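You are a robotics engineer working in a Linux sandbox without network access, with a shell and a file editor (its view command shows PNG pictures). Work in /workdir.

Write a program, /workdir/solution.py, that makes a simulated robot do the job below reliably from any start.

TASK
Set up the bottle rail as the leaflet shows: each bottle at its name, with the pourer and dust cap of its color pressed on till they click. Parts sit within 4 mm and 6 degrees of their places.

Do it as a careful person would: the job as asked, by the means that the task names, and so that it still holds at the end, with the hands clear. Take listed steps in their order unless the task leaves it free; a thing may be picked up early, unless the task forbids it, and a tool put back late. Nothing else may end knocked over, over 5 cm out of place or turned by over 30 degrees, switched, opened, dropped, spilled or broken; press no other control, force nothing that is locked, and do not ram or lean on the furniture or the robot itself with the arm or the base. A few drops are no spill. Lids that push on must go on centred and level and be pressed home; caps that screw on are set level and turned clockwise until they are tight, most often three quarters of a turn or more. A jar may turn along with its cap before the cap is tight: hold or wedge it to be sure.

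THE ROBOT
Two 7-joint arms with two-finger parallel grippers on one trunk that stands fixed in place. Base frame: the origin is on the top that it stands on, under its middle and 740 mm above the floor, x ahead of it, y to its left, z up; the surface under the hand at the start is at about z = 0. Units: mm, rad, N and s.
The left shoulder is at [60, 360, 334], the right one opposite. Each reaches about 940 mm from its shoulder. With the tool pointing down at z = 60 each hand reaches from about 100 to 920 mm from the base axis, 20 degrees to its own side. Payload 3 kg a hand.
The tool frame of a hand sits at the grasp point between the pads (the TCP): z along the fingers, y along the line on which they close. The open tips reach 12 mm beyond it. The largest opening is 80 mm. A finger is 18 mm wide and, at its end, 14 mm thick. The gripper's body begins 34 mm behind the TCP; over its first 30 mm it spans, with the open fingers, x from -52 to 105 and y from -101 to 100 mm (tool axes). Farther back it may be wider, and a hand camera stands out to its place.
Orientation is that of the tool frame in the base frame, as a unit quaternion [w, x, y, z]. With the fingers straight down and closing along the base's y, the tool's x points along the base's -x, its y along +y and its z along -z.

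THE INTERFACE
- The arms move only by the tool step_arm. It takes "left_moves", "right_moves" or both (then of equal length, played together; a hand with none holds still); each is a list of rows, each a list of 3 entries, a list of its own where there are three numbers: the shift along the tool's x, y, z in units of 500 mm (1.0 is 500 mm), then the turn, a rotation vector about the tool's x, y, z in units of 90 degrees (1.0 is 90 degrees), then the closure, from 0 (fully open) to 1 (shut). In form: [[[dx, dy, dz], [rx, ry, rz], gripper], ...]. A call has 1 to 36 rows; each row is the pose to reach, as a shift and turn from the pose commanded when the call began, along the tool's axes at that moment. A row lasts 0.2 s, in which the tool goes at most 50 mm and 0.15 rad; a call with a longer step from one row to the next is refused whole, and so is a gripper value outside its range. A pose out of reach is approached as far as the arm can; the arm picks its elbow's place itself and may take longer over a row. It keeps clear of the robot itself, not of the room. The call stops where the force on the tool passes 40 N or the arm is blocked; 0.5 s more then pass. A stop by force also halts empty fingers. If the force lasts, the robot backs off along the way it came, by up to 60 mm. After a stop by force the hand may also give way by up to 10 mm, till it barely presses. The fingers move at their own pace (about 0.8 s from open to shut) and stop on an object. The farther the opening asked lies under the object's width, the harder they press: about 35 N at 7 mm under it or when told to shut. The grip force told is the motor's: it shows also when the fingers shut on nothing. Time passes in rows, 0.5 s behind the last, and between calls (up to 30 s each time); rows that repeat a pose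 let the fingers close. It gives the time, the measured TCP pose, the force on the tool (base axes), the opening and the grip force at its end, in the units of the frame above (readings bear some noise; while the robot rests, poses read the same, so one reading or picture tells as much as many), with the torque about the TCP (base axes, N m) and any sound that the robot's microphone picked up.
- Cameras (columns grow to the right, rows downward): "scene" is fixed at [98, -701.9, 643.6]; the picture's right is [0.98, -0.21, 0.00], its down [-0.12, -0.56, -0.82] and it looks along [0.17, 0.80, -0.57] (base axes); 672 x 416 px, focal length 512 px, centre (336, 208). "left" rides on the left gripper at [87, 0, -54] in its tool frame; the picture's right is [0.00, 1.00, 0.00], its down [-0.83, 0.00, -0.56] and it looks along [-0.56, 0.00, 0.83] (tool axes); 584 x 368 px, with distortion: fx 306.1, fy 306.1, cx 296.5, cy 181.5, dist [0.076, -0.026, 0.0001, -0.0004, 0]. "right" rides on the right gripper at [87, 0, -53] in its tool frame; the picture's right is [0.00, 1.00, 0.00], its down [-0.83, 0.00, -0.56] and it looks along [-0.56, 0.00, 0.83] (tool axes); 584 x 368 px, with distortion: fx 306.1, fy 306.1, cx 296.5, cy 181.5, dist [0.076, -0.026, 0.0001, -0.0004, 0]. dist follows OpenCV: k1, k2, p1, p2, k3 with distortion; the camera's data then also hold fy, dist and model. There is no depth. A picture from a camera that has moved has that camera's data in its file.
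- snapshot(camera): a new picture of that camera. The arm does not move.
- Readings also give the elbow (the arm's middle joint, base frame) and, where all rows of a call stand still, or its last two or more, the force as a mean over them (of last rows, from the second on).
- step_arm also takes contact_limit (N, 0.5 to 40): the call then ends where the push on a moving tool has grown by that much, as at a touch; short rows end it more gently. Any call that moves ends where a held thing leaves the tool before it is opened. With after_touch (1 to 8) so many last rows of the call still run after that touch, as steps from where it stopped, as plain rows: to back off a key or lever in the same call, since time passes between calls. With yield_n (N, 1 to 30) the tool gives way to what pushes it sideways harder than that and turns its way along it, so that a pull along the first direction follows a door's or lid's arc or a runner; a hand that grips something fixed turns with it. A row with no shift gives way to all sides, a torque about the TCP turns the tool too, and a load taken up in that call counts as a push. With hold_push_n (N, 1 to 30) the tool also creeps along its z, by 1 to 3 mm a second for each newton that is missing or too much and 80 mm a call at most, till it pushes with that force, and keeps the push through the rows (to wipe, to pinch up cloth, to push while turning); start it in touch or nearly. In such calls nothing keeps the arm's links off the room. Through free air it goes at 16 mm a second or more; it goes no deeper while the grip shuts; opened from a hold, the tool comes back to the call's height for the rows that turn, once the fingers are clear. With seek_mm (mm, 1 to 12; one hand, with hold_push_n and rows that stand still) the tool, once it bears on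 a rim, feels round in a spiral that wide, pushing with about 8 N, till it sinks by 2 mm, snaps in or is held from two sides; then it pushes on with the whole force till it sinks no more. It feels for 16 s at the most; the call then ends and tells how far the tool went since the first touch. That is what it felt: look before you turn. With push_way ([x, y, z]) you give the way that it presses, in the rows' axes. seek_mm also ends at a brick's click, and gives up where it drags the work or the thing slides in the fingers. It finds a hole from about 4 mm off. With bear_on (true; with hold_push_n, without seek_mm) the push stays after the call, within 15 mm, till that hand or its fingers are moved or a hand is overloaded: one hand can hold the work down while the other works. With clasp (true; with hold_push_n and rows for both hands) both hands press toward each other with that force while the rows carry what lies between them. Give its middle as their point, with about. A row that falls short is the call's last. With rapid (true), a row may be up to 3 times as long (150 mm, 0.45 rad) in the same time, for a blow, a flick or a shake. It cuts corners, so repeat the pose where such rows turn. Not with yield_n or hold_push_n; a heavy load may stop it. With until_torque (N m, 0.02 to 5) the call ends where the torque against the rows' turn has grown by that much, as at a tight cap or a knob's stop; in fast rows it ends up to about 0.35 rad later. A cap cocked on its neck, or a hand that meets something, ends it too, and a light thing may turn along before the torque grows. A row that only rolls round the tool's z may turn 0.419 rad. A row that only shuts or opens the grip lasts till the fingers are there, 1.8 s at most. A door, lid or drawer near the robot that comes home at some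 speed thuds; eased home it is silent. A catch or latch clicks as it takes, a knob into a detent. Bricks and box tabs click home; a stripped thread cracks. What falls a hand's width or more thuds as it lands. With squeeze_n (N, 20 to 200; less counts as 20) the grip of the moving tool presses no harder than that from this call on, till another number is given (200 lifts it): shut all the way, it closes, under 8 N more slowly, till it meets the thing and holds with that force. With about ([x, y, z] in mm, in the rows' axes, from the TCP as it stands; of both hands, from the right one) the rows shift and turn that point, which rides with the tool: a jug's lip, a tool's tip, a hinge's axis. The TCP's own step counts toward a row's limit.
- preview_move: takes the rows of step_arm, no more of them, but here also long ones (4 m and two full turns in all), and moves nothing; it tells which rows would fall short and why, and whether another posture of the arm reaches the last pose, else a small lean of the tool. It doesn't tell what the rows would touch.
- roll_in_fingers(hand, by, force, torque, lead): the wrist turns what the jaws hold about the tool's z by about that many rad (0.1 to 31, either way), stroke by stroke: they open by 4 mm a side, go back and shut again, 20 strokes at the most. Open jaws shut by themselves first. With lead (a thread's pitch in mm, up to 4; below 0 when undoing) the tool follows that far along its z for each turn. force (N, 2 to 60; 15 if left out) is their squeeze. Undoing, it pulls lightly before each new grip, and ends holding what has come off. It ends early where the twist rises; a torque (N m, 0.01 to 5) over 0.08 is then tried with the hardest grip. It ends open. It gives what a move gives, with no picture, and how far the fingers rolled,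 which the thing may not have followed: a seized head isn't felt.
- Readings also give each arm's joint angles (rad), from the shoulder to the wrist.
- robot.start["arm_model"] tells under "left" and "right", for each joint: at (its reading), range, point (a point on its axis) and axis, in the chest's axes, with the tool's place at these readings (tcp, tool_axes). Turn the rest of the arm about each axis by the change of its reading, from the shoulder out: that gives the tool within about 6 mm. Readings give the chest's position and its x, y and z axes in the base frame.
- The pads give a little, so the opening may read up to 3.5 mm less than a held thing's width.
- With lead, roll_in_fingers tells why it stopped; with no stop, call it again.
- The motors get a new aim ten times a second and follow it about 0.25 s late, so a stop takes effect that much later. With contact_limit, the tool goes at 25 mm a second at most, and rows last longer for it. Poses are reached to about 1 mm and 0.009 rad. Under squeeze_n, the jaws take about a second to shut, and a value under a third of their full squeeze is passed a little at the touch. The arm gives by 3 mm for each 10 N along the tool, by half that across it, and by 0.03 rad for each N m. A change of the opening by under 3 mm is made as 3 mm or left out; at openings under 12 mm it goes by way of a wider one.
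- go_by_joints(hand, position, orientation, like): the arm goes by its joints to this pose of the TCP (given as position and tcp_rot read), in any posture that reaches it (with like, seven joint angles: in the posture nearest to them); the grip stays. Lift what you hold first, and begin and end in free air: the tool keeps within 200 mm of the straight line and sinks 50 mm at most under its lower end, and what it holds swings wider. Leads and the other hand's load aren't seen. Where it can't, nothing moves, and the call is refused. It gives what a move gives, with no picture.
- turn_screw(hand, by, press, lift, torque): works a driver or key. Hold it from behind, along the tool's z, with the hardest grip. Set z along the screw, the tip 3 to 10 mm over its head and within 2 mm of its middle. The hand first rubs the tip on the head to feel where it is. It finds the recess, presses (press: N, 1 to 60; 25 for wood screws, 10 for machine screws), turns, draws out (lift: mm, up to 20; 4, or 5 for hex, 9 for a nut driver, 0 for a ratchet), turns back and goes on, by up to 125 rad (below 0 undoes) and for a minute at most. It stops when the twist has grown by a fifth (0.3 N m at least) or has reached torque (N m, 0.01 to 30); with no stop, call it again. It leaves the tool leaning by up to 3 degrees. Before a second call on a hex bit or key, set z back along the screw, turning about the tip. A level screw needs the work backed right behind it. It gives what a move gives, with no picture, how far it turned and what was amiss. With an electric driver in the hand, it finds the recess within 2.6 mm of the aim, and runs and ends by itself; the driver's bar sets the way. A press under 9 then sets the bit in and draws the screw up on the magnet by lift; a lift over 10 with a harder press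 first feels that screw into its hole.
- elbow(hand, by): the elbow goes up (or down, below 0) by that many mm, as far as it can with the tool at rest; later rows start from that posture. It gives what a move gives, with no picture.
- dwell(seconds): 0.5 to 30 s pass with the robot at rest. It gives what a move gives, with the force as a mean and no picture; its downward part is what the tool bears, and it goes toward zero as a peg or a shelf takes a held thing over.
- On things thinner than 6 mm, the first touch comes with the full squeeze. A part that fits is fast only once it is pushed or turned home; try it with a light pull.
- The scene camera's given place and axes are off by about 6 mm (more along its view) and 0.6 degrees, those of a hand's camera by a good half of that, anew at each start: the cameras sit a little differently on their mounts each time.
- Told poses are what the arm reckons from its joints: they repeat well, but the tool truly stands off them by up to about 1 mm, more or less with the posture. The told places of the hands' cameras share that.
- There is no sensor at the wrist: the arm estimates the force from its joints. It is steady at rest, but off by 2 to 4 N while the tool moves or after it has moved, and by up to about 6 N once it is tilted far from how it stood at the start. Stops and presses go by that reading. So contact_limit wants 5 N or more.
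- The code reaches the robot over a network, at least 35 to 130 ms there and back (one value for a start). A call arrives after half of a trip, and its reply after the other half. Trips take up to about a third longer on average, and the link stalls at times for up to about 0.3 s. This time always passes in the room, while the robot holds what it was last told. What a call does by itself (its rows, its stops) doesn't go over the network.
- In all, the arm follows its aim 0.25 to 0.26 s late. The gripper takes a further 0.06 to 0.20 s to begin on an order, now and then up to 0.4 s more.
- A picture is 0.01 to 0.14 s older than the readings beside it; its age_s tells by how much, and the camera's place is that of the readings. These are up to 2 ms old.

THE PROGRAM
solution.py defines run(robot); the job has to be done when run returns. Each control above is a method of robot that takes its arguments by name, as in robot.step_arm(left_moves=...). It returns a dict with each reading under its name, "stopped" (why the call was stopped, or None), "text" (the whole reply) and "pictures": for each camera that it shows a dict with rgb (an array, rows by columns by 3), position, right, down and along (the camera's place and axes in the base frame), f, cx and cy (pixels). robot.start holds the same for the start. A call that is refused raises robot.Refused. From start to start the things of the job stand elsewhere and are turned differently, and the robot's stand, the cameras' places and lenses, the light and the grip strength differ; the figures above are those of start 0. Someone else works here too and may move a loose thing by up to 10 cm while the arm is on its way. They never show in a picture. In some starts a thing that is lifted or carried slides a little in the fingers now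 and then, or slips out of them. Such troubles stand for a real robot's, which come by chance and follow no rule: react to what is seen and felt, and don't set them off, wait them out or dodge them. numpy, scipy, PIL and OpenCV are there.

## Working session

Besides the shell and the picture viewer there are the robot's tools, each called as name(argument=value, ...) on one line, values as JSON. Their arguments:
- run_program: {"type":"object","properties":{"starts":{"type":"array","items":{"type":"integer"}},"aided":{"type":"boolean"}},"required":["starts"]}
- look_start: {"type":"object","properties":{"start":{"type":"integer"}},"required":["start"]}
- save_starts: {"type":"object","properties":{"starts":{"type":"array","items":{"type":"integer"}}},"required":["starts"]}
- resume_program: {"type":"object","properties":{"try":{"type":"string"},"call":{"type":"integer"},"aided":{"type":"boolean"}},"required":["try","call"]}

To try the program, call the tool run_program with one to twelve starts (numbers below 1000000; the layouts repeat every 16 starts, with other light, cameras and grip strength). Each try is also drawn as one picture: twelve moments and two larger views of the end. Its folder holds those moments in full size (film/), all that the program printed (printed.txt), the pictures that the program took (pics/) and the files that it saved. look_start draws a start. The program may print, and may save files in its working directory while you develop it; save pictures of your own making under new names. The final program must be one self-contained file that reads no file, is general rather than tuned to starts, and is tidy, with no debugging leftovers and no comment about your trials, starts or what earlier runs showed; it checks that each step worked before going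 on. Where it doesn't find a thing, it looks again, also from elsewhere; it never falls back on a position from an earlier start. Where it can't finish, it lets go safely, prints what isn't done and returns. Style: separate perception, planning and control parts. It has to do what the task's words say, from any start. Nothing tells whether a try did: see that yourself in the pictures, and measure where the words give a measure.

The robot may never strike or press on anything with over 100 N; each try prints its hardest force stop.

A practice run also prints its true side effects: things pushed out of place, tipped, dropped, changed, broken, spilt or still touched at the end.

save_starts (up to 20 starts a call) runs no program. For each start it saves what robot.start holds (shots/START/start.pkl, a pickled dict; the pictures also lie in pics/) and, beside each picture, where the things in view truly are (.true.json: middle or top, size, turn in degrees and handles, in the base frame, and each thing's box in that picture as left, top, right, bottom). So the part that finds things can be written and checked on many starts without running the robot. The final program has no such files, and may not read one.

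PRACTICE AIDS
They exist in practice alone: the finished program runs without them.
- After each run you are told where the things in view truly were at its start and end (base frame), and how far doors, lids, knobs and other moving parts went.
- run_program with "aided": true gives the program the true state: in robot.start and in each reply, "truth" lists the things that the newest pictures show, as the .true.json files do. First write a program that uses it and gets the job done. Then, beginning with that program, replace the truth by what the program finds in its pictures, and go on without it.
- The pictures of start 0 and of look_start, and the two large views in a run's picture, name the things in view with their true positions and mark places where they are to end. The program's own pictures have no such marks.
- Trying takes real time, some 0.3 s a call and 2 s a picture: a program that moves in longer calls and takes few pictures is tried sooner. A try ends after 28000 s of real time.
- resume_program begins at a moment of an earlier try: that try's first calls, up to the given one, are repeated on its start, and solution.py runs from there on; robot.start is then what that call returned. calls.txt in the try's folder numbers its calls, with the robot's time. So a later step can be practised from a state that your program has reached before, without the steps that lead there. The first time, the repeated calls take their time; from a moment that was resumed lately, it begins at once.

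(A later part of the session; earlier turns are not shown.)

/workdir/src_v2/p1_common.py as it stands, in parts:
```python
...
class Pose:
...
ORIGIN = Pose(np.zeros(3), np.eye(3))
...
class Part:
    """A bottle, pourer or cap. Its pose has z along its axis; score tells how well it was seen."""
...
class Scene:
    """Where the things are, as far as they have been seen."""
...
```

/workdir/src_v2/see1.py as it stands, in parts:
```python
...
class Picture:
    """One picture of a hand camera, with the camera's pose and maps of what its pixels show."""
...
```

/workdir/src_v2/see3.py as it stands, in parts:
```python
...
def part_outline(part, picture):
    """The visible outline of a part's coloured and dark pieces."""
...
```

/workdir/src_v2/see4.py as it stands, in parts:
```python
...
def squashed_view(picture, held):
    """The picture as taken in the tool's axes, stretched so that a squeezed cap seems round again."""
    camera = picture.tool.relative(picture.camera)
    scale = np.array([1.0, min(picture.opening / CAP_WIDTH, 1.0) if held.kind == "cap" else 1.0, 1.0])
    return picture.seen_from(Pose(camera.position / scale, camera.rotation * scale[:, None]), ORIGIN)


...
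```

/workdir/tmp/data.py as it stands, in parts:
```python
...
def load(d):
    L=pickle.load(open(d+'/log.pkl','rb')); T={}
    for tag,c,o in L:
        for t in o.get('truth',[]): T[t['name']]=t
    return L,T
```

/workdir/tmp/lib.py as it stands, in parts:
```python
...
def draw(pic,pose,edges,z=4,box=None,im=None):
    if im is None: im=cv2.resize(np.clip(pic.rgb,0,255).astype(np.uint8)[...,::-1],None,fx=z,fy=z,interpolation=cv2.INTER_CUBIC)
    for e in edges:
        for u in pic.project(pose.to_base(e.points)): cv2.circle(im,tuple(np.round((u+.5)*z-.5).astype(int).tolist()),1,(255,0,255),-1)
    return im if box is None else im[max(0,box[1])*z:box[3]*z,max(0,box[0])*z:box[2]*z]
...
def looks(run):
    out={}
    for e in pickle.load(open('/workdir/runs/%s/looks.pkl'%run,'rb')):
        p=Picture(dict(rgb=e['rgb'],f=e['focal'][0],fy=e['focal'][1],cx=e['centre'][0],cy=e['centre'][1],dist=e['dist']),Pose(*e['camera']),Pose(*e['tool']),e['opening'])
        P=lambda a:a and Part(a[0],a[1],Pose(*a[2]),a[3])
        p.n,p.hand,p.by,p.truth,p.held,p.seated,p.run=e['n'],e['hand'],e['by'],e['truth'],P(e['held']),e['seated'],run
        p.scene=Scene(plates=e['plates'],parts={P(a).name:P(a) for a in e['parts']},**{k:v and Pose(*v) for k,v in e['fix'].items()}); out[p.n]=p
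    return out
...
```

```bash
cd /workdir && cat src/kin.py src/plan.py
```

```text
KEEP_OFF = 27.0


class Kinematics:
    """Forward and inverse kinematics of one arm, and the balls that enclose its links."""

    # Link, centre in the link's axes (y towards the robot's middle), radius.
    LINK_BALLS = (
        (0, 0, 62, 0, 62), (0, 0, -62, 0, 62), (0, 0, 0, -70, 80),
        (1, 0, 0, 70, 72), (1, 0, 0, 140, 60),
        (2, 0, 0, 205, 60), (2, 45, 0, 265, 66), (2, 82, 52, 316, 58), (2, 82, -52, 316, 58),
        (3, -45, 0, 50, 66), (3, -82, 0, 110, 58),
        (4, 0, 5, -225, 55), (4, 0, 40, -165, 45), (4, 0, 72, -110, 40), (4, 0, 82, -55, 44),
        (4, 0, 80, 0, 52),
        (5, 0, 0, 0, 54), (5, -44, 0, 0, 52), (5, -88, 0, -40, 50), (5, -88, 0, 15, 48),
        (6, 0, 0, -130, 52), (6, 0, 55, -130, 42), (6, 0, -55, -130, 42),
        (6, 0, 0, -66, 42), (6, 0, 42, -64, 36), (6, 0, -42, -64, 36), (6, 0, 78, -64, 36),
        (6, 0, -78, -64, 36), (6, 55, 0, -76, 20), (6, 91, 0, -55, 23), (6, -40, 0, -52, 26),
        (6, 0, 42, -10, 27), (6, 0, -42, -10, 27), (6, 0, 0, -10, 24),
    )
    MOVING_BALLS, ARM_BALLS, HAND_BALLS = slice(5, None), slice(5, -11), slice(-11, None)

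    def __init__(self, model, chest):
        points, axes = np.array(model["point"]), unit(np.array(model["axis"]))
        points = np.vstack([points, model["tcp"]])
        for joint, angle in enumerate(model["at"]):
            undo = turn_by(-angle * axes[joint])
            points[joint + 1:] = (points[joint + 1:] - points[joint]) @ undo.T + points[joint]
            axes[joint + 1:] = axes[joint + 1:] @ undo.T
        self.signs = np.sign(axes.sum(axis=1))
        self.limits = np.array(model["range"])
        self.shoulder = points[0] + chest
        in_plane = np.array([1.0, 0.0, 1.0])
        self.upper = (points[3] - points[0]) * in_plane
        self.fore = (points[4] - points[3]) * in_plane
        self.wrist_offset, _, self.tool_length = points[7] - points[4]

        balls = np.array(self.LINK_BALLS, float)
        self.ball_links = balls[:, 0].astype(int)
        self.ball_centres = balls[:, 1:4] * [1.0, -np.sign(self.shoulder[1]), 1.0]
        self.ball_radii = balls[:, 4]
        first, second = np.meshgrid(self.ball_links, self.ball_links, indexing="ij")
        in_hand = np.arange(len(balls)) >= len(balls) + self.HAND_BALLS.start
        on_forearm = (first == 4) & (self.ball_centres[:, 2:] < -100)
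        self.ball_pairs = np.nonzero(((first <= 1) & (second >= 4) & ~on_forearm.T)
                                     | (((first <= 3) | on_forearm) & in_hand))
        self.pair_spans = (self.ball_radii[:, None] + self.ball_radii + 14.0 * (first <= 1))[self.ball_pairs]

    def links(self, joints):
        """Rotations (n, 7, 3, 3) and origins (n, 7, 3) of the links; the last is the tool."""
        angles = np.atleast_2d(joints) * self.signs
        rotations, rotation = [], np.eye(3)
        for joint in range(7):
            rotation = rotation @ (turn_y if joint % 2 else turn_z)(angles[:, joint])
            rotations.append(rotation)
        shoulder = np.broadcast_to(self.shoulder, (len(angles), 3))
        elbow = shoulder + rotations[2] @ self.upper
        wrist = elbow + rotations[3] @ self.fore
        tcp = wrist + rotations[5] @ [self.wrist_offset, 0.0, self.tool_length]
        return np.stack(rotations, 1), np.stack([shoulder] * 3 + [elbow, wrist, wrist, tcp], 1)

    def pose(self, joints):
        rotations, origins = self.links(joints)
        return Pose(origins[0, 6], rotations[0, 6])

    def balls(self, joints):
        rotations, origins = self.links(joints)
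        return origins[:, self.ball_links] + np.einsum(
            "nbij,bj->nbi", rotations[:, self.ball_links], self.ball_centres)

    def surface(self, joints):
        """Points round the links, as far out as the robot keeps its other arm."""
        spokes = np.concatenate([circle(np.sin(rise) * UP, np.cos(rise), int(1 + 18 * np.cos(rise)))
                                 for rise in np.radians(np.arange(-80, 81, 20))])
        balls = self.balls(joints)[0, :, None] + (self.ball_radii[:, None, None] + KEEP_OFF) * spokes
        return balls.reshape(-1, 3)

    def self_clearance(self, balls):
        first, second = self.ball_pairs
        return (np.linalg.norm(balls[:, first] - balls[:, second], axis=-1) - self.pair_spans).min(axis=1)

    def limit_margin(self, joints):
        return np.minimum(joints - self.limits[:, 0], self.limits[:, 1] - joints).min(axis=-1)

    def postures(self, pose, last_joint=None):
        """Joint angles (n, 7) within the limits that reach the pose, over the last joint's range."""
        if last_joint is None:
            last_joint = np.arange(*self.limits[6], 0.08)
        q7 = np.tile(last_joint * self.signs[6], 4)
        wrist_side = np.repeat([1.0, 1.0, -1.0, -1.0], len(last_joint))
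        shoulder_side = np.repeat([1.0, -1.0, 1.0, -1.0], len(last_joint))
        link6 = pose.rotation @ turn_z(-q7)
        reach = pose.position - link6 @ [self.wrist_offset, 0.0, self.tool_length] - self.shoulder
        upper, fore = np.linalg.norm(self.upper), np.linalg.norm(self.fore)
        with np.errstate(invalid="ignore"):
            q4 = (np.arccos(((reach ** 2).sum(1) - upper ** 2 - fore ** 2) / (2 * upper * fore))
                  + np.arctan2(self.upper[0], self.upper[2]) - np.arctan2(self.fore[0], self.fore[2]))
            in4 = turn_y(-q4) @ self.upper + self.fore
            in6 = np.einsum("nji,nj->ni", link6, reach)
            q6 = (wrist_side * np.arccos(in4[:, 2] / np.hypot(in6[:, 0], in6[:, 2]))
                  - np.arctan2(in6[:, 0], in6[:, 2]))
            in5 = np.einsum("nij,nj->ni", turn_y(q6), in6)
            q5 = np.arctan2(in4[:, 1], in4[:, 0]) - np.arctan2(in5[:, 1], in5[:, 0])
            link3 = link6 @ turn_y(-q6) @ turn_z(-q5) @ turn_y(-q4)
            q2 = shoulder_side * np.arccos(np.clip(link3[:, 2, 2], -1.0, 1.0))
            q1 = np.arctan2(shoulder_side * link3[:, 1, 2], shoulder_side * link3[:, 0, 2])
            q3 = np.arctan2(shoulder_side * link3[:, 2, 1], -shoulder_side * link3[:, 2, 0])
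            joints = np.stack([q1, q2, q3, q4, q5, q6, q7], 1) * self.signs
            middle = self.limits.mean(axis=1)
            joints = (joints - middle + np.pi) % (2 * np.pi) - np.pi + middle
            return joints[self.limit_margin(joints) > 0]

    def follow(self, joints, poses):
        """Postures (n, m, 7) that go from n postures through m near poses with the least motion."""
        joints, track = np.array(joints, float, ndmin=2), []
        for pose in poses:
            for _ in range(3):
                rotations, origins = self.links(joints)
                axes = np.stack([rotations[:, j, :, 1 if j % 2 else 2] for j in range(7)], 1)
                axes *= self.signs[:, None]
                levers = (origins[:, 6:] - origins) / 300.0
                jacobian = np.concatenate([np.cross(axes, levers), axes], -1)
                rest = pose.rotation @ rotations[:, 6].transpose(0, 2, 1)
                error = np.c_[(pose.position - origins[:, 6]) / 300.0,
                              Rotation.from_matrix(rest).as_rotvec()]
                damped = jacobian.transpose(0, 2, 1) @ jacobian + 1e-3 * np.eye(6)
                step = (jacobian @ np.linalg.solve(damped, error[..., None]))[..., 0]
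                joints = joints + np.clip(step, -0.5, 0.5)
            missed = np.linalg.norm(self.links(joints)[1][:, 6] - pose.position, axis=1) > 2.0
            track.append(np.where(missed[:, None], 9.0, joints))
        return np.stack(track, 1)
# For each kind: the heights at which the fingers may hold it with what each costs, and the leans.
GRASP_HEIGHTS = {"bottle": {143: 0.0}, "pourer": {30: 0.0, 38: 0.3, 51: 1.5}, "cap": {19: 0.0}}
GRASP_LEANS = {
    "bottle": (0, 15, -15, 30, -30, 45, -45, 60, -60, 75),
    "pourer": (0, 15, 30, 45, -15, -30, -45),
    "cap": (0, 15, -15, -30, -38),
}
FINGER_ROOM = (20.0, 13.0, 8.0, 4.5)
LOWEST_TCP = 15.5
TRAVEL_HEIGHT = 340.0
APPROACH = 95.0
BOTTLE_TILT = 0.4
AZIMUTHS = np.radians(np.arange(0, 360, 10))


def shortfall(value, least, ample):
    """A cost that is 0 from ample up, grows to 1 at least and is infinite below that."""
    return np.where(value < least, np.inf, np.clip((ample - value) / (ample - least), 0, 1) ** 2)


def straight_line(start, end, step):
    """Poses after start, up to end, at most that many mm apart, a radian counting as 320 mm."""
    distance, angle = start.gap(end)
    count = int(max(distance, angle * 320) / step) + 1
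    return [start.towards(end, (index + 1) / count) for index in range(count)]


def backed_off(pose, distance):
    return pose.shifted(-distance * pose.rotation[:, 2])


def way_up(pose):
    """Poses straight above one, the first high enough for a joint move."""
    return [pose.shifted(rise * UP) for rise in np.arange(APPROACH, max(TRAVEL_HEIGHT - pose.position[2], 130), 50)]


def width_in_fingers(held):
    """The opening that a part, given in the tool's axes, takes up."""
    points = held.surface()
    between = (np.abs(points[:, 0]) < 12) & (points[:, 2] > -7) & (points[:, 2] < 15)
    return 2 * float(np.abs(points[between, 1]).max(initial=0.0))


def seated_pose(held, seat, rotation):
    """The tool pose, turned about as given, that stands the held part upright on the seat."""
    rotation = turn_between(rotation @ held.axis, UP) @ rotation
    return Pose(seat - rotation @ held.pose.position, rotation)


def viewing_pose(eye, target, azimuth, mount):
    """The tool pose that puts the camera at eye, looking at the target, its top towards the azimuth."""
    rotation = turn_between(-UP, unit(target - eye)) @ tool_rotation(azimuth) @ turn_z(-np.pi / 2)
    return Pose(eye, rotation).carry(mount.relative(ORIGIN))


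@dataclass(frozen=True)
class Grasp:
    """A way to take a part. For one that lies, the azimuth counts from that of its axis.

    With a setback, the leaning fingers stop that much short of the axis' point at that height.
    """
    azimuth: float
    lean: float
    height: float
    setback: float = 0.0

    def pose(self, part):
        azimuth = self.azimuth + (0 if part.standing else part.azimuth)
        position = part.point(self.height) - self.setback * np.sign(self.lean) * direction(azimuth)
        position[2] = max(position[2], LOWEST_TCP)
        return Pose(position, tool_rotation(azimuth, self.lean))

    def hold(self, part):
        """The part in the tool's axes, once it is taken."""
        return part.at(self.pose(part).relative(part.pose))

    def doubt(self, failed):
        """What it costs that grasps like this one have failed."""
        return 0.7 * sum(abs(other.lean - self.lean) < 0.1 for other in failed)


@dataclass
class Visit:
    """A goal for the tool, with the straight ways by which it comes and leaves.

    Both ways are listed from the goal outward, and may be cut short after their first pose.
    The joint waypoints lead to the outer end of the way in; posture is the arm's after leaving.
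    """
    goal: Pose
    way_in: list
    way_out: list
    cost: float = 0.0
    opening: float = 80.0
    grasp: Grasp = None
    waypoints: list = None
    posture: np.ndarray = None


class Planner:
    """Plans for one arm as it stands, among the things and beside the rest of the robot."""

    def __init__(self, kinematics, joints, scene, robot_surface, held=None, barred=()):
        self.kinematics, self.joints, self.held, self.barred = kinematics, joints, held, barred
        self.scene, self.robot_surface = scene, robot_surface
        floor = 0.0 if scene.rail and scene.leaflet else LEAFLET_SIZE[2]
        self.obstacles = Obstacles(scene.surface() + [robot_surface], floor)

    def later(self, joints, scene, held=None):
        return Planner(self.kinematics, joints, scene, self.robot_surface, held, self.barred)

    # ---- Postures and joint moves

    def posture_cost(self, joints):
        """The cost of postures (..., 7) for being near a limit, the arm itself, a thing or a barred one."""
        arm, flat = self.kinematics, joints.reshape(-1, 7)
        balls = arm.balls(flat)
        gaps = self.obstacles.ball_clearance(balls[:, arm.ARM_BALLS], arm.ball_radii[arm.ARM_BALLS])
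        cost = (shortfall(arm.limit_margin(flat), 0.07, 0.45) + shortfall(arm.self_clearance(balls), 6, 45)
                + shortfall(gaps, 10, 70))
        for barred in self.barred:
            cost += 3 * shortfall(np.linalg.norm(flat - barred, axis=1), 0.15, 0.7)
        return cost.reshape(joints.shape[:-1])

    def clearances(self, joints):
        """For postures (n, 7): the gap of the arm and its load to the things, and to itself."""
        arm, held = self.kinematics, self.held
        balls = arm.balls(joints)
        gaps = self.obstacles.ball_clearance(balls[:, arm.MOVING_BALLS], arm.ball_radii[arm.MOVING_BALLS])
        if held:
            rotations, origins = arm.links(joints)
            heights = np.linspace(0, held.shape.length, 6)
            centres = origins[:, 6:] + np.einsum("nij,bj->nbi", rotations[:, 6], held.point(heights[:, None]))
            gaps = np.minimum(gaps, self.obstacles.ball_clearance(centres, held.shape.radius_at(heights)))
            if held.kind == "bottle":
                gaps[(rotations[:, 6] @ held.axis)[:, 2] < np.cos(BOTTLE_TILT)] = -np.inf
        return gaps, arm.self_clearance(balls)

    def leg_is_clear(self, start, end):
        """Whether a joint move keeps its distance, which may be less only near a tight end."""
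        shares = np.linspace(0, 1, 8 + int(np.abs(end - start).max() * 12))[:, None]
        joints = start + shares * (end - start)
        tcps = self.kinematics.links(joints)[1][:, 6]
        astray = np.linalg.norm(tcps - tcps[0] - shares * (tcps[-1] - tcps[0]), axis=1)
        if astray.max() > 150 or tcps[:, 2].min() < tcps[[0, -1], 2].min() - 30:
            return False
        gaps, inner = self.clearances(joints)
        needed = np.minimum(*(gaps[end] - 3 + 0.15 * np.linalg.norm(tcps - tcps[end], axis=1) for end in (0, -1)))
        return bool((gaps > np.minimum(needed, 40)).all() and inner.min() > min(8, inner[0] - 2, inner[-1] - 2))

    def roadmap(self, end):
        """Postures with much room round them, spread along the way to end."""
        arm, random = self.kinematics, np.random.default_rng(0)
        shares = random.uniform(-0.15, 1.15, (500, 1)).clip(0, 1)
        joints = (self.joints + shares * (end - self.joints)
                  + random.normal(0, 1, (500, 7)) * random.uniform(0.1, 0.6, (500, 1)))
        if self.held and self.held.kind == "bottle":
            rotations, origins = (frames[:, 6] for frames in arm.links(joints))
            upright = Pose(origins, turn_between(rotations @ self.held.axis, UP) @ rotations)
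            joints = arm.follow(joints, [upright, upright])[:, -1]
        gaps, inner = self.clearances(joints)
        return joints[(gaps > 55) & (inner > 15) & (arm.limit_margin(joints) > 0.15)][:60]

    def joint_way(self, end):
        """Postures that lead clear of everything to end, or None."""
        if self.leg_is_clear(self.joints, end):
            return [end]
        nodes = np.vstack([end, self.joints, self.roadmap(end)])
        lengths, clear = np.linalg.norm(nodes[:, None] - nodes, axis=-1) + 0.6, set()
        for _ in range(200):
            onward = dijkstra(lengths, indices=0, return_predecessors=True)[1]
            if onward[1] < 0:
                break
            path = [1]
            while path[-1]:
                path.append(onward[path[-1]])
            for leg in zip(path, path[1:]):
                if leg not in clear and not self.leg_is_clear(*nodes[list(leg)]):
                    lengths[leg] = lengths[leg[::-1]] = 0.0
                    break
                clear.add(leg)
            else:
                return list(nodes[path[1:]])
        return None

    def along(self, postures, way):
        """How far each posture best goes along a way: the cost, the count of poses, the last posture."""
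        track = self.kinematics.follow(postures, way)
        costs = np.maximum.accumulate(self.posture_cost(track), axis=1) + 0.25 * np.arange(len(way))[::-1]
        ends = costs.argmin(axis=1)
        return costs.min(axis=1), ends + 1, track[np.arange(len(track)), ends]

    def cheapest(self, visits, limit=np.inf):
        """The visit that the arm does best, with its ways and waypoints settled, or None."""
        ranked, best = [], None
        for visit in visits:
            postures = self.kinematics.postures(visit.goal) if visit.cost < limit else []
            if len(postures):
                fixed = (visit.cost + 0.1 * np.linalg.norm(postures - self.joints, axis=1)
                         + 0.15 * np.abs(postures[:, 2]))
                own = self.posture_cost(postures)
                order = [index for index in np.argsort(fixed + own)[:30:3] if fixed[index] + own[index] < limit]
                if order:
                    ranked.append(((fixed + own)[order[0]], visit, postures[order], fixed[order], own[order]))
        for bound, visit, postures, fixed, own in sorted(ranked, key=lambda entry: entry[0])[:12]:
            if bound >= limit - 0.05:
                break
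            cost_in, count_in, entries = self.along(postures, visit.way_in)
            cost_out, count_out, exits = self.along(postures, visit.way_out)
            costs = fixed + np.maximum(own, np.maximum(cost_in, cost_out))
            for index in np.argsort(costs)[:2]:
                waypoints = costs[index] < limit and self.joint_way(entries[index])
                if waypoints:
                    limit = costs[index]
                    best = replace(visit, cost=limit, waypoints=waypoints, posture=exits[index],
                                   way_in=visit.way_in[:count_in[index]], way_out=visit.way_out[:count_out[index]])
                    break
        return best

    def plan_pose(self, poses):
        """The best visit to any one of some poses in free air."""
        costs = [float(shortfall(self.obstacles.body_clearance([pose]), 25, 60)) for pose in poses]
        return self.cheapest([Visit(pose, [pose], [pose], cost) for pose, cost in zip(poses, costs)])

    # ---- Taking and placing

    def hand_visit(self, goal, way_in, way_out, held):
        """A visit at which the fingers open round the part, costed for their room and the hand's."""
        poses = [goal] + straight_line(goal, way_in[0], 22) + straight_line(goal, way_out[0], 22)
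        cost = float(shortfall(self.obstacles.body_clearance(poses), 5, 25))
        if not np.isfinite(cost):
            return Visit(goal, way_in, way_out, cost)
        openings = np.clip(width_in_fingers(held) + np.array(FINGER_ROOM), 12.5, 80)
        gaps = np.array([self.obstacles.box_clearance(poses, finger_boxes(opening)) for opening in openings])
        costs = 0.3 * np.arange(len(openings)) + 3.5 * shortfall(gaps, -1.5, 8) ** 1.5
        way_in, way_out = (way[:1] + list(takewhile(lambda pose: self.obstacles.body_clearance([pose]) > 15, way[1:]))
                           for way in (way_in, way_out))
        return Visit(goal, way_in, way_out, cost + float(costs.min()), float(openings[costs.argmin()]))

    def taking(self, part, grasp):
        goal = grasp.pose(part)
        hover = backed_off(goal, APPROACH)
        way_in = [hover] + [hover.shifted(rise * UP) for rise in np.arange(50, 260 - hover.position[2], 50)]
        way_out = way_up(goal) if part.standing else way_in
        return replace(self.hand_visit(goal, way_in, way_out, grasp.hold(part)), grasp=grasp)

    def letting_go(self, goal):
        return self.hand_visit(goal, way_up(goal), way_up(goal), self.held)

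    def plan_place(self, limit=np.inf):
        """The visit that puts the held part on its seat, or None."""
        seat, upright = self.scene.seat(self.held), turn_between(self.held.axis, UP)
        goals = [seated_pose(self.held, seat, turn_z(azimuth) @ upright) for azimuth in AZIMUTHS]
        return self.cheapest([self.letting_go(goal) for goal in goals], limit)

    def plan_take(self, part, limit=np.inf, failed=()):
        """The visit that takes the part so that it can then be put on its seat, or None."""
        scene, best = self.scene.without(part), None
        beside = self.later(self.joints, scene)
        for cost, grasps in grasp_groups(part, failed):
            if cost + 0.4 >= limit:
                break
            take = self.cheapest([beside.taking(part, grasp) for grasp in grasps], limit - cost)
            place = take and self.later(take.posture, scene, take.grasp.hold(part)).plan_place(
                limit - cost - take.cost)
            if place:
                limit = cost + take.cost + place.cost
                best = replace(take, cost=limit)
        return best

    def plan_grab(self, part, limit=np.inf, failed=()):
        """The visit that takes the part in any way, a lying one even across its axis, or None."""
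        beside, visits = self.later(self.joints, self.scene.without(part)), []
        for cost, grasp in loose_grasps(part):
            cost += grasp.doubt(failed)
            if cost < limit and fits_hand(part, grasp):
                visit = beside.taking(part, grasp)
                visits.append(replace(visit, cost=visit.cost + cost))
        return self.cheapest(visits, limit)

    def plan_put_down(self, part, limit=np.inf):
        """The visit that puts the held part down, to rest like the given one, or None."""
        return self.cheapest([self.letting_go(part.pose.carry(self.held.pose.relative(ORIGIN)))], limit)

    def plan_release(self, as_it_lay):
        """The visit that gets rid of the held part: where and as it lay, or else on a free spot."""
        visit = self.plan_put_down(as_it_lay, 3.0)
        rotations = [as_it_lay.pose.rotation @ self.held.pose.rotation.T]
        if self.held.kind != "bottle":
            rotations.append(tool_rotation(0.0))
        for rotation, spot in product(rotations, self.free_spots(as_it_lay.middle)):
            if visit:
                break
            height = max(-(self.held.surface() @ rotation[2]).min(), LOWEST_TCP)
            visit = self.cheapest([self.letting_go(Pose(np.r_[spot, height], turn_z(azimuth) @ rotation))
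                                   for azimuth in AZIMUTHS[::2]])
        return visit

    def way_clear(self, tool):
        """A short step up or back that gives the hand more room, or None if it has enough."""
        steps = [tool.shifted(30 * UP), backed_off(tool, 30)]
        postures = [self.kinematics.follow(self.joints, [pose])[0, 0] for pose in steps]
        now, *gaps = self.clearances(np.array([self.joints, *postures]))[0]
        gaps = np.where(self.kinematics.limit_margin(np.array(postures)) > 0, gaps, -np.inf) + [10, 0]
        return steps[gaps.argmax()] if now < 30 and np.isfinite(gaps.max()) else None

    def free_spots(self, near, count=5):
        """Places on the table with much room round them, not too close to the robot."""
        spots = lattice(np.arange(230, 600, 20.0), np.arange(-450, 451, 20.0))
        low = self.obstacles.points[self.obstacles.points[:, 2] < 250, :2]
        worth = (np.minimum(cKDTree(low).query(spots)[0], 140) - 0.06 * np.linalg.norm(spots - near[:2], axis=1)
                 - 0.4 * np.maximum(310 - spots[:, 0], 0))
        for _ in range(count):
            spot = spots[worth.argmax()]
            worth[np.linalg.norm(spots - spot, axis=1) < 90] = -np.inf
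            yield spot


def plan_move_aside(part, carrier, takers):
    """Where and how turned the carrier best puts the part down, so that one of the takers can seat it."""
    best, limit = None, np.inf
    for spot in carrier.free_spots(part.middle):
        for turn in np.radians([0, 45, -45, 90, -90, 135, -135, 180]):
            position = np.r_[spot, part.pose.position[2]]
            moved = part.at(Pose(position, turn_z(turn) @ part.pose.rotation))
            put = carrier.plan_put_down(moved, min(limit, 3.0))
            for taker in takers if put else ():
                take = taker.later(taker.joints, taker.scene.with_part(moved)).plan_take(moved, min(limit, 4.0))
                if take and take.cost + put.cost < limit:
                    best, limit = moved, take.cost + put.cost
            if limit < 3.2:
                return best
        if best:
            return best
    return None


def fits_hand(part, grasp):
    return Obstacles([part.surface()]).box_clearance([grasp.pose(part)], HAND_BOXES) > 2.0


def grasp_groups(part, failed):
    """Grasps of the part, in groups that hold it alike, with what each hold costs; best first."""
    sides, groups = [AZIMUTHS] if part.standing else [[0.0], [np.pi]], []
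    for lean, azimuths, (height, cost) in product(np.radians(GRASP_LEANS[part.kind]), sides,
                                                  GRASP_HEIGHTS[part.kind].items()):
        grasps = [Grasp(azimuth, lean, height) for azimuth in azimuths]
        axis = grasps[0].hold(part).axis
        slant = np.arctan2(-axis[0], -axis[2])
        if abs(slant) < 1.75 and fits_hand(part, grasps[0]):
            cost += 0.3 * abs(lean) + 0.5 * slant ** 2 + max(-slant - 0.3, 0) + grasps[0].doubt(failed)
            groups.append((cost, grasps))
    return sorted(groups, key=lambda group: group[0])


def loose_grasps(part):
    """Grasps that will do for moving the part aside, with what each costs."""
    leans = GRASP_LEANS[part.kind] if part.standing else (0, 12, 20, -20, -35, -45)
    holds = [(height, 0.0, cost) for height, cost in GRASP_HEIGHTS[part.kind].items()]
    if part.kind == "cap":
        holds = [(16, 0.0, 0.0), (16, 8.0, 0.7)]
    for azimuth, lean, (height, setback, cost) in product(np.radians(np.arange(0, 360, 15)), np.radians(leans), holds):
        twist = 0.0 if part.standing else np.arcsin(abs(np.sin(azimuth)))
        if twist < 0.6 or part.kind == "cap":
            yield cost + abs(np.sin(2 * twist)) + twist + 0.3 * abs(lean), Grasp(azimuth, lean, height, setback)
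```

```bash
cd /workdir && ls runs | head -80; ls runs/*/looks.pkl; cat tmp/sum.sh tmp/show.sh tmp/ed.py
```

```text
002_start0
003_start0
004_start0
005_start16
006_start16
007_start32
009_start36
009_start37
010_start38
010_start39
010_start40
010_start41
010_start42
010_start43
010_start44
011_start45
011_start46
011_start47
011_start48
011_start49
011_start50
011_start51
012_start0
013_start3
014_start3
015_start0
015_start3
015_start5
016_start5
017_start0
017_start3
017_start5
018_start2
018_start3
019_start52
019_start53
019_start56
019_start57
019_start61
019_start66
020_start66
021_start66
runs/013_start3/looks.pkl
runs/014_start3/looks.pkl
runs/015_start0/looks.pkl
runs/015_start3/looks.pkl
runs/015_start5/looks.pkl
runs/019_start52/looks.pkl
runs/019_start53/looks.pkl
runs/019_start56/looks.pkl
runs/019_start57/looks.pkl
runs/019_start61/looks.pkl
runs/019_start66/looks.pkl
#!/bin/bash
# sum.sh runs... : mishaps and moved things per run
for r in "$@"; do echo "## $r: $(tail -1 /workdir/runs/$r/dev.txt)"; grep -E "MISHAP|REFUSED|aside|thud|OUT-OF" /workdir/runs/$r/dev.txt | grep -v "a move was refused: it found no way there; nothing moved$" | sed -E 's/ \[[- 0-9.]{30,}\] ?/ /; s/a move was refused: it found no way there; nothing moved//' | cut -c1-130; done
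#!/bin/bash
# show.sh run from to : dev log without joint angles and neighbour lists
awk -v a=$2 -v b=$3 '{n=$1+0; if ($1 ~ /^[0-9]+$/) c=n; if (c>=a && c<=b) print}' /workdir/runs/$1/dev.txt | grep -v '^            ' | sed -E 's/ \[[- 0-9.]{30,}\] ?/ /; s/stopped in row/row/; s/\((left|right) hand\): //; s/the force on the tool changed by as much as was asked.*/limit/' | cut -c1-${4:-170}
def sub(f,a,b):
    s=open('/workdir/src/'+f).read(); assert s.count(a)==1,(f,s.count(a),a); open('/workdir/src/'+f,'w').write(s.replace(a,b))
```

```bash
cd /workdir && grep -h "measure_held" runs/01[59]*/dev.txt | grep cap | awk '{print}' | head -130
```

```text
305  503 measure_held blue cap 0.74 shift [-0.9 -0.   0.9] turn 1.3 err(depth,lat,z) [ 1.1 -0.7  1.2] tilt 1/0
308  506 measure_held blue cap 0.80 shift [-0.5  0.1  0.5] turn 0.4 err(depth,lat,z) [ 2.2 -0.   0.8] tilt 0/1
311  508 measure_held blue cap 0.77 shift [-0.5  0.   0.5] turn 0.4 err(depth,lat,z) [1.9 0.2 1.8] tilt 0/2
315  512 measure_held blue cap 0.61 shift [-0.1  0.  -0. ] turn 0.5 err(depth,lat,z) [ 2.2 -0.3  1.8] tilt 0/2
339  550 measure_held green cap 0.82 shift [-0.7  0.1  0.2] turn 0.7 err(depth,lat,z) [ 1.1 -0.4  1.4] tilt 1/1
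342  552 measure_held green cap 0.83 shift [-0.1  0.   0.2] turn 0.2 err(depth,lat,z) [ 1.2 -0.6  1. ] tilt 0/1
345  554 measure_held green cap 0.82 shift [-0.2  0.   0.2] turn 0.1 err(depth,lat,z) [ 1.8 -0.1  1.3] tilt 0/1
349  559 measure_held green cap 0.61 shift [-0.  -0.1 -0.1] turn 0.2 err(depth,lat,z) [ 0.9 -0.1  1.6] tilt 0/1
404  671 measure_held red cap 0.77 shift [ 0.2  0.1 -0.2] turn 0.1 err(depth,lat,z) [-0.3 -0.1  0.6] tilt 0/0
407  673 measure_held red cap 0.79 shift [ 0.3 -0.  -0.2] turn 0.2 err(depth,lat,z) [-0.4  0.1  0.5] tilt 0/0
410  676 measure_held red cap 0.86 shift [ 0.1  0.  -0.1] turn 0.7 err(depth,lat,z) [-0.4  0.1  0.1] tilt 1/0
414  680 measure_held red cap 0.52 shift [ 0.3  0.  -0.3] turn 1.2 err(depth,lat,z) [-0.9  0.2  0. ] tilt 1/1
442  734 measure_held yellow cap 0.84 shift [-0.1  0.2 -0. ] turn 1.3 err(depth,lat,z) [1.1 0.3 2.2] tilt 1/0
445  736 measure_held yellow cap 0.87 shift [-0.2 -0.   0.2] turn 0.8 err(depth,lat,z) [0.9 0.4 2. ] tilt 1/1
448  739 measure_held yellow cap 0.90 shift [-0.2  0.1  0.3] turn 0.7 err(depth,lat,z) [1.8 0.6 2.4] tilt 1/2
452  742 measure_held yellow cap 0.47 shift [ 0.2 -0.1 -0.4] turn 0.9 err(depth,lat,z) [ 1.5 -0.2  2.2] tilt 1/2
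285  495 measure_held red cap 0.73 shift [-0.  -0.2 -0.2] turn 5.1 err(depth,lat,z) [2.3 0.2 1.9] tilt 5/4
288  498 measure_held red cap 0.86 shift [-0.2  0.   0.1] turn 0.6 err(depth,lat,z) [2.  0.7 2.4] tilt 1/1
291  500 measure_held red cap 0.77 shift [0. 0. 0.] turn 0.1 err(depth,lat,z) [2.1 0.6 1.7] tilt 0/1
295  504 measure_held red cap 0.49 shift [ 0.6 -0.1 -0.3] turn 0.3 err(depth,lat,z) [1.  0.4 2. ] tilt 1/0
321  549 measure_held blue cap 0.86 shift [-0.2 -0.2  1. ] turn 0.5 err(depth,lat,z) [ 0.3 -0.1  1.5] tilt 1/0
324  552 measure_held blue cap 0.86 shift [-0.4 -0.   0.4] turn 0.2 err(depth,lat,z) [0.7 0.  1.4] tilt 0/1
327  554 measure_held blue cap 0.80 shift [-0.6  0.   0.4] turn 0.4 err(depth,lat,z) [1.9 0.2 2. ] tilt 1/1
331  558 measure_held blue cap 0.51 shift [-0.1 -0.  -0. ] turn 0.3 err(depth,lat,z) [ 1.7 -0.1  1.4] tilt 0/1
355  598 measure_held green cap 0.89 shift [-0.1 -0.2  0. ] turn 0.7 err(depth,lat,z) [ 0.2 -0.   0.9] tilt 1/1
358  600 measure_held green cap 0.87 shift [-0.1 -0.   0.1] turn 0.2 err(depth,lat,z) [ 0.2 -0.   0.9] tilt 0/1
361  603 measure_held green cap 0.85 shift [-0.1  0.   0.1] turn 0.2 err(depth,lat,z) [ 0.6 -0.   0.7] tilt 0/2
365  607 measure_held green cap 0.61 shift [-0.2  0.   0.1] turn 0.5 err(depth,lat,z) [0.7 0.4 0.7] tilt 1/2
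390  644 measure_held yellow cap 0.72 shift [ 0.4 -0.1  0.5] turn 0.9 err(depth,lat,z) [-0.4 -0.  -0.2] tilt 1/3
393  647 measure_held yellow cap 0.75 shift [-0.  -0.1  0.1] turn 0.4 err(depth,lat,z) [0.1 0.3 0.1] tilt 0/2
396  650 measure_held yellow cap 0.71 shift [-0.2 -0.   0.2] turn 0.1 err(depth,lat,z) [-0.1  0.4  0.4] tilt 0/1
400  655 measure_held yellow cap 0.47 shift [ 0.   0.  -0.2] turn 0.4 err(depth,lat,z) [-0.1  0.5  0.8] tilt 0/1
294  428 measure_held green cap 0.69 shift [-2.3  0.   2.1] turn 3.4 err(depth,lat,z) [2.  0.3 1.3] tilt 4/0
297  431 measure_held green cap 0.65 shift [0.1 0.1 0.1] turn 0.3 err(depth,lat,z) [1.1 0.1 0.7] tilt 0/3
300  434 measure_held green cap 0.63 shift [-0. -0. -0.] turn 0.1 err(depth,lat,z) [1.9 0.  0.7] tilt 0/3
304  438 measure_held green cap 0.63 shift [0. 0. 0.] turn 0.0 err(depth,lat,z) [1.7 0.8 1. ] tilt 0/3
333  484 measure_held red cap 0.86 shift [ 0.3  0.  -0.4] turn 1.7 err(depth,lat,z) [-0.1  0.3  1.4] tilt 2/3
336  487 measure_held red cap 0.91 shift [ 0.2  0.  -0.4] turn 0.8 err(depth,lat,z) [-0.4  0.3  0.3] tilt 1/1
339  489 measure_held red cap 0.91 shift [-0. -0. -0.] turn 0.4 err(depth,lat,z) [ 0.3 -0.2  1. ] tilt 0/0
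343  493 measure_held red cap 0.54 shift [ 0.2  0.  -0.4] turn 0.9 err(depth,lat,z) [0.5 0.1 0.7] tilt 1/0
366  533 measure_held blue cap 0.80 shift [-0.4  0.1  0.2] turn 0.2 err(depth,lat,z) [-0.  -0.2  0.9] tilt 0/0
369  536 measure_held blue cap 0.80 shift [-0.3 -0.   0.2] turn 0.1 err(depth,lat,z) [0.7 0.  0.9] tilt 0/0
372  538 measure_held blue cap 0.88 shift [-0.2  0.   0.2] turn 0.3 err(depth,lat,z) [1.1 0.1 1.6] tilt 0/0
376  542 measure_held blue cap 0.48 shift [ 0.  -0.  -0.2] turn 0.6 err(depth,lat,z) [1.  0.7 1.4] tilt 1/0
335  594 measure_held green cap 0.76 shift [-0.6  0.1  0.4] turn 0.4 err(depth,lat,z) [ 1.  -0.2  0.5] tilt 0/0
338  596 measure_held green cap 0.79 shift [-0.4  0.   0.4] turn 0.6 err(depth,lat,z) [ 1.5 -0.   1.2] tilt 0/1
341  598 measure_held green cap 0.65 shift [-0.1 -0.   0.2] turn 0.3 err(depth,lat,z) [1.8 0.2 1.4] tilt 0/1
345  602 measure_held green cap 0.63 shift [-7.4  0.2  5.4] turn 10.3 err(depth,lat,z) [6.8 0.3 3.7] tilt 10/1
349  606 measure_held green cap 0.80 shift [ 6.5 -0.2 -4.6] turn 9.2 err(depth,lat,z) [2.8 0.6 0.5] tilt 9/12
352  608 measure_held green cap 0.57 shift [ 0.3  0.  -0.1] turn 0.0 err(depth,lat,z) [2.1 0.2 0.9] tilt 0/2
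356  612 measure_held green cap 0.57 shift [0. 0. 0.] turn 0.0 err(depth,lat,z) [2.5 0.  0.6] tilt 0/1
361  617 measure_held green cap 0.82 shift [-5.6 -0.2  0.9] turn 18.5 err(depth,lat,z) [2.5 0.3 0.4] tilt 19/23
365  622 measure_held green cap 0.86 shift [ 0. -0. -0.] turn 0.2 err(depth,lat,z) [ 1.8 -0.6 -0.8] tilt 0/4
368  624 measure_held green cap 0.85 shift [-0.1 -0.   0.1] turn 0.2 err(depth,lat,z) [ 2.8 -0.2 -0. ] tilt 0/4
371  626 measure_held green cap 0.85 shift [-0.1  0.   0. ] turn 0.2 err(depth,lat,z) [2.  0.2 0.2] tilt 0/4
375  630 measure_held green cap 0.84 shift [ 0.  0. -0.] turn 0.3 err(depth,lat,z) [2.2 0.4 0.3] tilt 0/3
401  671 measure_held blue cap 0.70 shift [-0.1  0.1  0.3] turn 0.2 err(depth,lat,z) [-0.4 -0.   0.1] tilt 0/0
404  674 measure_held blue cap 0.76 shift [-0.2  0.   0.2] turn 0.2 err(depth,lat,z) [ 0.2 -0.2  0.5] tilt 0/0
407  676 measure_held blue cap 0.86 shift [-0.5 -0.   0.3] turn 0.3 err(depth,lat,z) [0.3 0.6 0.5] tilt 1/0
411  680 measure_held blue cap 0.72 shift [-0.3  0.1  0.4] turn 0.3 err(depth,lat,z) [ 0.4 -0.1  0.8] tilt 1/0
436  717 measure_held red cap 0.91 shift [-0.5  0.2 -0. ] turn 0.3 err(depth,lat,z) [0.8 0.2 0.9] tilt 0/0
439  719 measure_held red cap 0.94 shift [-0.2  0.   0.2] turn 0.0 err(depth,lat,z) [0.4 0.1 0.7] tilt 0/0
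442  722 measure_held red cap 0.94 shift [-0.2  0.   0.2] turn 0.1 err(depth,lat,z) [ 0.8 -0.4  0.9] tilt 0/0
446  726 measure_held red cap 0.69 shift [-0.1 -0.1  0. ] turn 0.5 err(depth,lat,z) [ 0.9 -0.2  1.2] tilt 1/1
501  854 measure_held yellow cap 0.91 shift [0. 0. 0.] turn 0.0 err(depth,lat,z) [-6.8 -0.   2.1] tilt 0/0
504  857 measure_held yellow cap 0.91 shift [0. 0. 0.] turn 0.0 err(depth,lat,z) [-6.6  0.1  2.3] tilt 0/0
507  860 measure_held yellow cap 0.91 shift [0. 0. 0.] turn 0.0 err(depth,lat,z) [-6.1 -0.3  1.9] tilt 0/0
511  864 measure_held yellow cap 0.91 shift [0. 0. 0.] turn 0.0 err(depth,lat,z) [-8.3  0.4 -3.4] tilt 0/17
318  535 measure_held blue cap 0.69 shift [-0.7  0.2  0.6] turn 0.4 err(depth,lat,z) [1.4 0.1 2. ] tilt 0/0
321  538 measure_held blue cap 0.69 shift [-0.5  0.1  0.5] turn 0.4 err(depth,lat,z) [ 1.3 -0.   2.4] tilt 0/0
324  541 measure_held blue cap 0.60 shift [-0.5  0.   0.5] turn 0.2 err(depth,lat,z) [ 1.6 -0.5  3.6] tilt 0/0
328  545 measure_held blue cap 0.46 shift [ 0.5 -0.  -0.3] turn 0.2 err(depth,lat,z) [1.9 0.4 2.8] tilt 0/0
367  624 measure_held red cap 0.64 shift [0.8 0.1 1. ] turn 0.9 err(depth,lat,z) [-1.3 -0.1  0.6] tilt 1/0
370  627 measure_held red cap 0.64 shift [ 0.2 -0.   0.2] turn 0.6 err(depth,lat,z) [-0.3 -0.3  0.3] tilt 1/0
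373  630 measure_held red cap 0.71 shift [ 0.1  0.1 -0.1] turn 0.3 err(depth,lat,z) [-0.8  0.   0.5] tilt 0/1
377  634 measure_held red cap 0.41 shift [ 0.2  0.  -0.2] turn 0.1 err(depth,lat,z) [-1.   0.2 -0.3] tilt 0/1
420  714 measure_held green cap 0.63 shift [ 0.6 -0.   0.6] turn 0.3 err(depth,lat,z) [-0.1  0.3  0.1] tilt 0/1
423  717 measure_held green cap 0.63 shift [ 0.1 -0.  -0.1] turn 0.2 err(depth,lat,z) [ 0.2 -0.1  0.9] tilt 0/1
426  720 measure_held green cap 0.67 shift [-0.  0. -0.] turn 0.1 err(depth,lat,z) [0.1 0.  0.9] tilt 0/1
430  724 measure_held green cap 0.59 shift [-0.   0.   0.1] turn 0.2 err(depth,lat,z) [-0.   0.2  0.8] tilt 0/1
476  811 measure_held yellow cap 0.61 shift [-6.9  0.1  6.9] turn 32.5 err(depth,lat,z) [-3.5 -0.1  0. ] tilt 32/1 yaw 0/-23
479  815 measure_held yellow cap 0.71 shift [ 1.9 -0.1 -0.4] turn 25.8 err(depth,lat,z) [1.7 0.3 0.1] tilt 26/33
482  819 measure_held yellow cap 0.64 shift [-0.2  0.1 -0.3] turn 0.2 err(depth,lat,z) [2.  0.1 1.3] tilt 0/7
485  821 measure_held yellow cap 0.77 shift [-1.   0.2  0.3] turn 3.3 err(depth,lat,z) [3.5 0.2 1.3] tilt 3/7
488  824 measure_held yellow cap 0.74 shift [-0.2 -0.   0.1] turn 0.1 err(depth,lat,z) [ 3.7 -0.3  1.7] tilt 0/4
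492  827 measure_held yellow cap 0.43 shift [-1.4 -0.2 -1.6] turn 0.2 err(depth,lat,z) [ 2.4 -0.3  2.7] tilt 0/3
497  832 measure_held yellow cap 0.46 shift [-1.4  0.  -1.8] turn 0.4 err(depth,lat,z) [3.2 0.5 2.3] tilt 0/3
501  836 measure_held yellow cap 0.46 shift [ 0.  -0.4 -0.1] turn 0.6 err(depth,lat,z) [3.5 0.3 2.4] tilt 0/3
506  840 measure_held yellow cap 0.53 shift [-0.2  0.  -0.2] turn 0.1 err(depth,lat,z) [2.6 0.  2.3] tilt 0/3
510  844 measure_held yellow cap 0.53 shift [0. 0. 0.] turn 0.0 err(depth,lat,z) [2.7 0.7 2. ] tilt 0/3
286  482 measure_held yellow cap 0.86 shift [-0.1 -0.1  0.9] turn 1.0 err(depth,lat,z) [ 0.4 -0.4  0.8] tilt 1/0
289  484 measure_held yellow cap 0.50 shift [-0.1  0.   0.2] turn 0.1 err(depth,lat,z) [ 1.  -0.7  0.5] tilt 0/1
292  487 measure_held yellow cap 0.44 shift [-0.1  0.   0.1] turn 0.2 err(depth,lat,z) [ 0.5 -0.6  0.2] tilt 0/1
296  491 measure_held yellow cap 0.41 shift [ 0.2  0.  -0.3] turn 0.2 err(depth,lat,z) [-0.2 -1.   0.8] tilt 0/1
321  528 measure_held red cap 0.90 shift [-0.2 -0.  -0. ] turn 0.3 err(depth,lat,z) [ 0.9 -1.4  0.7] tilt 0/1
324  531 measure_held red cap 0.90 shift [-0.1  0.   0.1] turn 0.1 err(depth,lat,z) [ 1.5 -1.   0.9] tilt 0/1
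327  533 measure_held red cap 0.90 shift [-0.1 -0.   0.1] turn 0.0 err(depth,lat,z) [ 1.  -1.1  1. ] tilt 0/1
331  536 measure_held red cap 0.64 shift [ 0.3 -0.  -0.3] turn 0.0 err(depth,lat,z) [ 1.  -1.5  0.2] tilt 0/1
354  571 measure_held green cap 0.84 shift [-0.5 -0.   0.5] turn 0.5 err(depth,lat,z) [ 1.  -0.5  0.3] tilt 0/0
357  573 measure_held green cap 0.83 shift [-0.4  0.   0.3] turn 0.5 err(depth,lat,z) [ 0.9 -0.5  0.6] tilt 0/0
360  576 measure_held green cap 0.83 shift [-0.2 -0.   0.2] turn 0.2 err(depth,lat,z) [ 1.5 -0.8  0.6] tilt 0/1
364  579 measure_held green cap 0.63 shift [ 0.1  0.  -0. ] turn 0.4 err(depth,lat,z) [ 1.  -1.1  1.3] tilt 0/1
412  670 measure_held blue cap 0.73 shift [-0.4 -0.   0.6] turn 0.7 err(depth,lat,z) [ 0.9 -1.   1.3] tilt 1/0
415  672 measure_held blue cap 0.79 shift [-0.1 -0.   0.2] turn 0.3 err(depth,lat,z) [ 0.8 -0.8  1.3] tilt 1/0
418  674 measure_held blue cap 0.77 shift [-0.3  0.1 -0. ] turn 0.5 err(depth,lat,z) [ 1. -1.  1.] tilt 0/1
422  678 measure_held blue cap 0.59 shift [-0.3 -0.1  0.3] turn 0.1 err(depth,lat,z) [ 1.5 -0.5  0.9] tilt 0/1
306  529 measure_held green cap 0.80 shift [-0.1  0.1  0.2] turn 0.2 err(depth,lat,z) [0.2 0.4 0.4] tilt 0/1
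309  531 measure_held green cap 0.78 shift [-0.   0.1  0. ] turn 0.1 err(depth,lat,z) [ 0.5 -0.1  0.9] tilt 0/1
312  534 measure_held green cap 0.79 shift [-0.1  0.1  0. ] turn 0.1 err(depth,lat,z) [0.1 0.4 0.8] tilt 0/1
316  538 measure_held green cap 0.52 shift [-0.  -0.1 -0.1] turn 0.3 err(depth,lat,z) [ 0.2 -0.4  0.2] tilt 0/1
360  627 measure_held yellow cap 0.74 shift [ 0.1 -0.1  0.6] turn 0.2 err(depth,lat,z) [-0.4  0.5  0.1] tilt 1/1
363  630 measure_held yellow cap 0.62 shift [-0.   0.   0.1] turn 0.1 err(depth,lat,z) [-0.2  0.2  0.4] tilt 0/1
366  632 measure_held yellow cap 0.41 shift [-0. -0.  0.] turn 0.1 err(depth,lat,z) [-0.2  0.5  0.3] tilt 0/1
370  636 measure_held yellow cap 0.65 shift [-12.4   0.1   8.4] turn 13.9 err(depth,lat,z) [10.6  0.6  4.8] tilt 14/1
374  640 measure_held yellow cap 0.56 shift [-0.5 -0.   0.2] turn 0.6 err(depth,lat,z) [11.3  0.   3.3] tilt 0/13
378  646 measure_held yellow cap 0.61 shift [-0.3 -0.   0.2] turn 0.5 err(depth,lat,z) [11.8  0.4  3.2] tilt 0/14
381  648 measure_held yellow cap 0.67 shift [ 0. -0. -0.] turn 0.3 err(depth,lat,z) [12.   0.2  3.2] tilt 0/14
384  651 measure_held yellow cap 0.66 shift [-0.4 -0.   0.2] turn 0.6 err(depth,lat,z) [11.7 -0.2  3.3] tilt 0/14
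388  654 measure_held yellow cap 0.65 shift [ 0. -0. -0.] turn 0.3 err(depth,lat,z) [11.7 -0.   3.2] tilt 0/15
439  756 measure_held red cap 0.74 shift [-0.7  0.   0.2] turn 0.4 err(depth,lat,z) [ 0.7 -0.1  0.3] tilt 1/1
442  759 measure_held red cap 0.79 shift [-0.4 -0.   0.3] turn 0.4 err(depth,lat,z) [0.5 0.6 0.6] tilt 0/0
445  761 measure_held red cap 0.82 shift [-0.3  0.   0.3] turn 0.5 err(depth,lat,z) [1.2 0.2 0.7] tilt 1/0
449  765 measure_held red cap 0.68 shift [ 0.  -0.1  0.1] turn 0.2 err(depth,lat,z) [ 0.9 -0.5  0.3] tilt 0/1
495  850 measure_held blue cap 0.76 shift [0.1 0.1 0.1] turn 0.2 err(depth,lat,z) [ 0.6  0.2 -0.4] tilt 0/1
498  852 measure_held blue cap 0.75 shift [-0.1  0.   0.1] turn 0.0 err(depth,lat,z) [-0.   0.4  0.2] tilt 0/1
501  855 measure_held blue cap 0.76 shift [-0.1  0.   0.1] turn 0.1 err(depth,lat,z) [0.3 0.6 0.6] tilt 0/1
505  858 measure_held blue cap 0.60 shift [-0.4 -0.   0.2] turn 0.3 err(depth,lat,z) [0.8 0.1 0.5] tilt 0/1
550  930 measure_held yellow cap 0.78 shift [0.5 0.1 0.9] turn 0.4 err(depth,lat,z) [-0.9  0.7  0.1] tilt 0/1
553  932 measure_held yellow cap 0.76 shift [-0.1  0.   0.1] turn 0.1 err(depth,lat,z) [-0.2  0.  -0.2] tilt 0/1
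556  934 measure_held yellow cap 0.73 shift [-0.1 -0.   0.1] turn 0.1 err(depth,lat,z) [-0.3 -0.1  0.3] tilt 0/1
```

```bash
cd /workdir/tmp && cat > mk_held.py <<'E'
from lib import *
import glob
out=[]
for r in sorted(glob.glob('/workdir/runs/*/looks.pkl')):
    run=r.split('/')[-2]
    for e in pickle.load(open(r,'rb')):
        if e['held']: e['run']=run; out.append(e)
os.makedirs('/workdir/runs/held',exist_ok=True)
pickle.dump(out,open('/workdir/runs/held/looks.pkl','wb'))
print(len(out),Counter(e['held'][0] for e in out))
E
python3 mk_held.py; cat >> lib.py <<'E'
def held_looks(kind=None):
    out=[]
    for e in pickle.load(open('/workdir/runs/held/looks.pkl','rb')):
        if kind and e['held'][0]!=kind: continue
        p=Picture(dict(rgb=e['rgb'],f=e['focal'][0],fy=e['focal'][1],cx=e['centre'][0],cy=e['centre'][1],dist=e['dist']),Pose(*e['camera']),Pose(*e['tool']),e['opening'])
        P=lambda a:a and Part(a[0],a[1],Pose(*a[2]),a[3])
        p.n,p.hand,p.by,p.truth,p.held,p.seated,p.run=e['n'],e['hand'],e['by'],e['truth'],P(e['held']),e['seated'],e['run']
        p.scene=Scene(plates=e['plates'],parts={P(a).name:P(a) for a in e['parts']},**{k:v and Pose(*v) for k,v in e['fix'].items()}); out.append(p)
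    return out
def crop(p,parts=(),z=3,box=(226,175,366,315),text=''):
    im=draw(p,ORIGIN,[],z)
    for q in parts:
        s=squashed_view(p,q); im=draw(s,q.pose,part_outline(q,s),z,im=im)
    im=np.ascontiguousarray(im[box[1]*z:box[3]*z,box[0]*z:box[2]*z]); cv2.putText(im,'%s %s %s'%(p.run[4:].replace('start','s'),p.n,text),(3,16),0,.55,(255,255,255),2); return im
def sheet(ims,cols,name='v.png'):
    ims=list(ims)
    while len(ims)%cols: ims.append(ims[0]*0)
    cv2.imwrite(name,np.vstack([np.hstack(ims[i:i+cols]) for i in range(0,len(ims),cols)]))
E
cat > v2.py <<'E'
from lib import *
L=held_looks('cap')
sel=[p for p in L if (p.run,p.n) in {('019_start53',501),('019_start53',511),('019_start61',360),('019_start61',366),('019_start61',370),('019_start61',374),('019_start56',476),('019_start56',479),('019_start56',492),('019_start57',289),('019_start57',296),('019_start53',345),('019_start53',361),('019_start53',436),('019_start53',446),('019_start56',318),('019_start56',328),('019_start56',377)}]
print([(p.run,p.n,p.opening) for p in sel])
sheet([crop(p,[],2,(216,140,376,330)) for p in sel],6)
E
python3 v2.py
```

```text
389 Counter({'cap': 157, 'bottle': 123, 'pourer': 109})
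[('019_start53', 345, 14.8), ('019_start53', 361, 14.4), ('019_start53', 436, 11.8), ('019_start53', 446, 14.8), ('019_start53', 501, 11.8), ('019_start53', 511, 13.7), ('019_start56', 318, 12.2), ('019_start56', 328, 14.3), ('019_start56', 377, 13.8), ('019_start56', 476, 11.1), ('019_start56', 479, 11.1), ('019_start56', 492, 13.8), ('019_start57', 289, 12.2), ('019_start57', 296, 14.5), ('019_start61', 360, 13.8), ('019_start61', 366, 13.8), ('019_start61', 370, 13.8), ('019_start61', 374, 13.8)]
```

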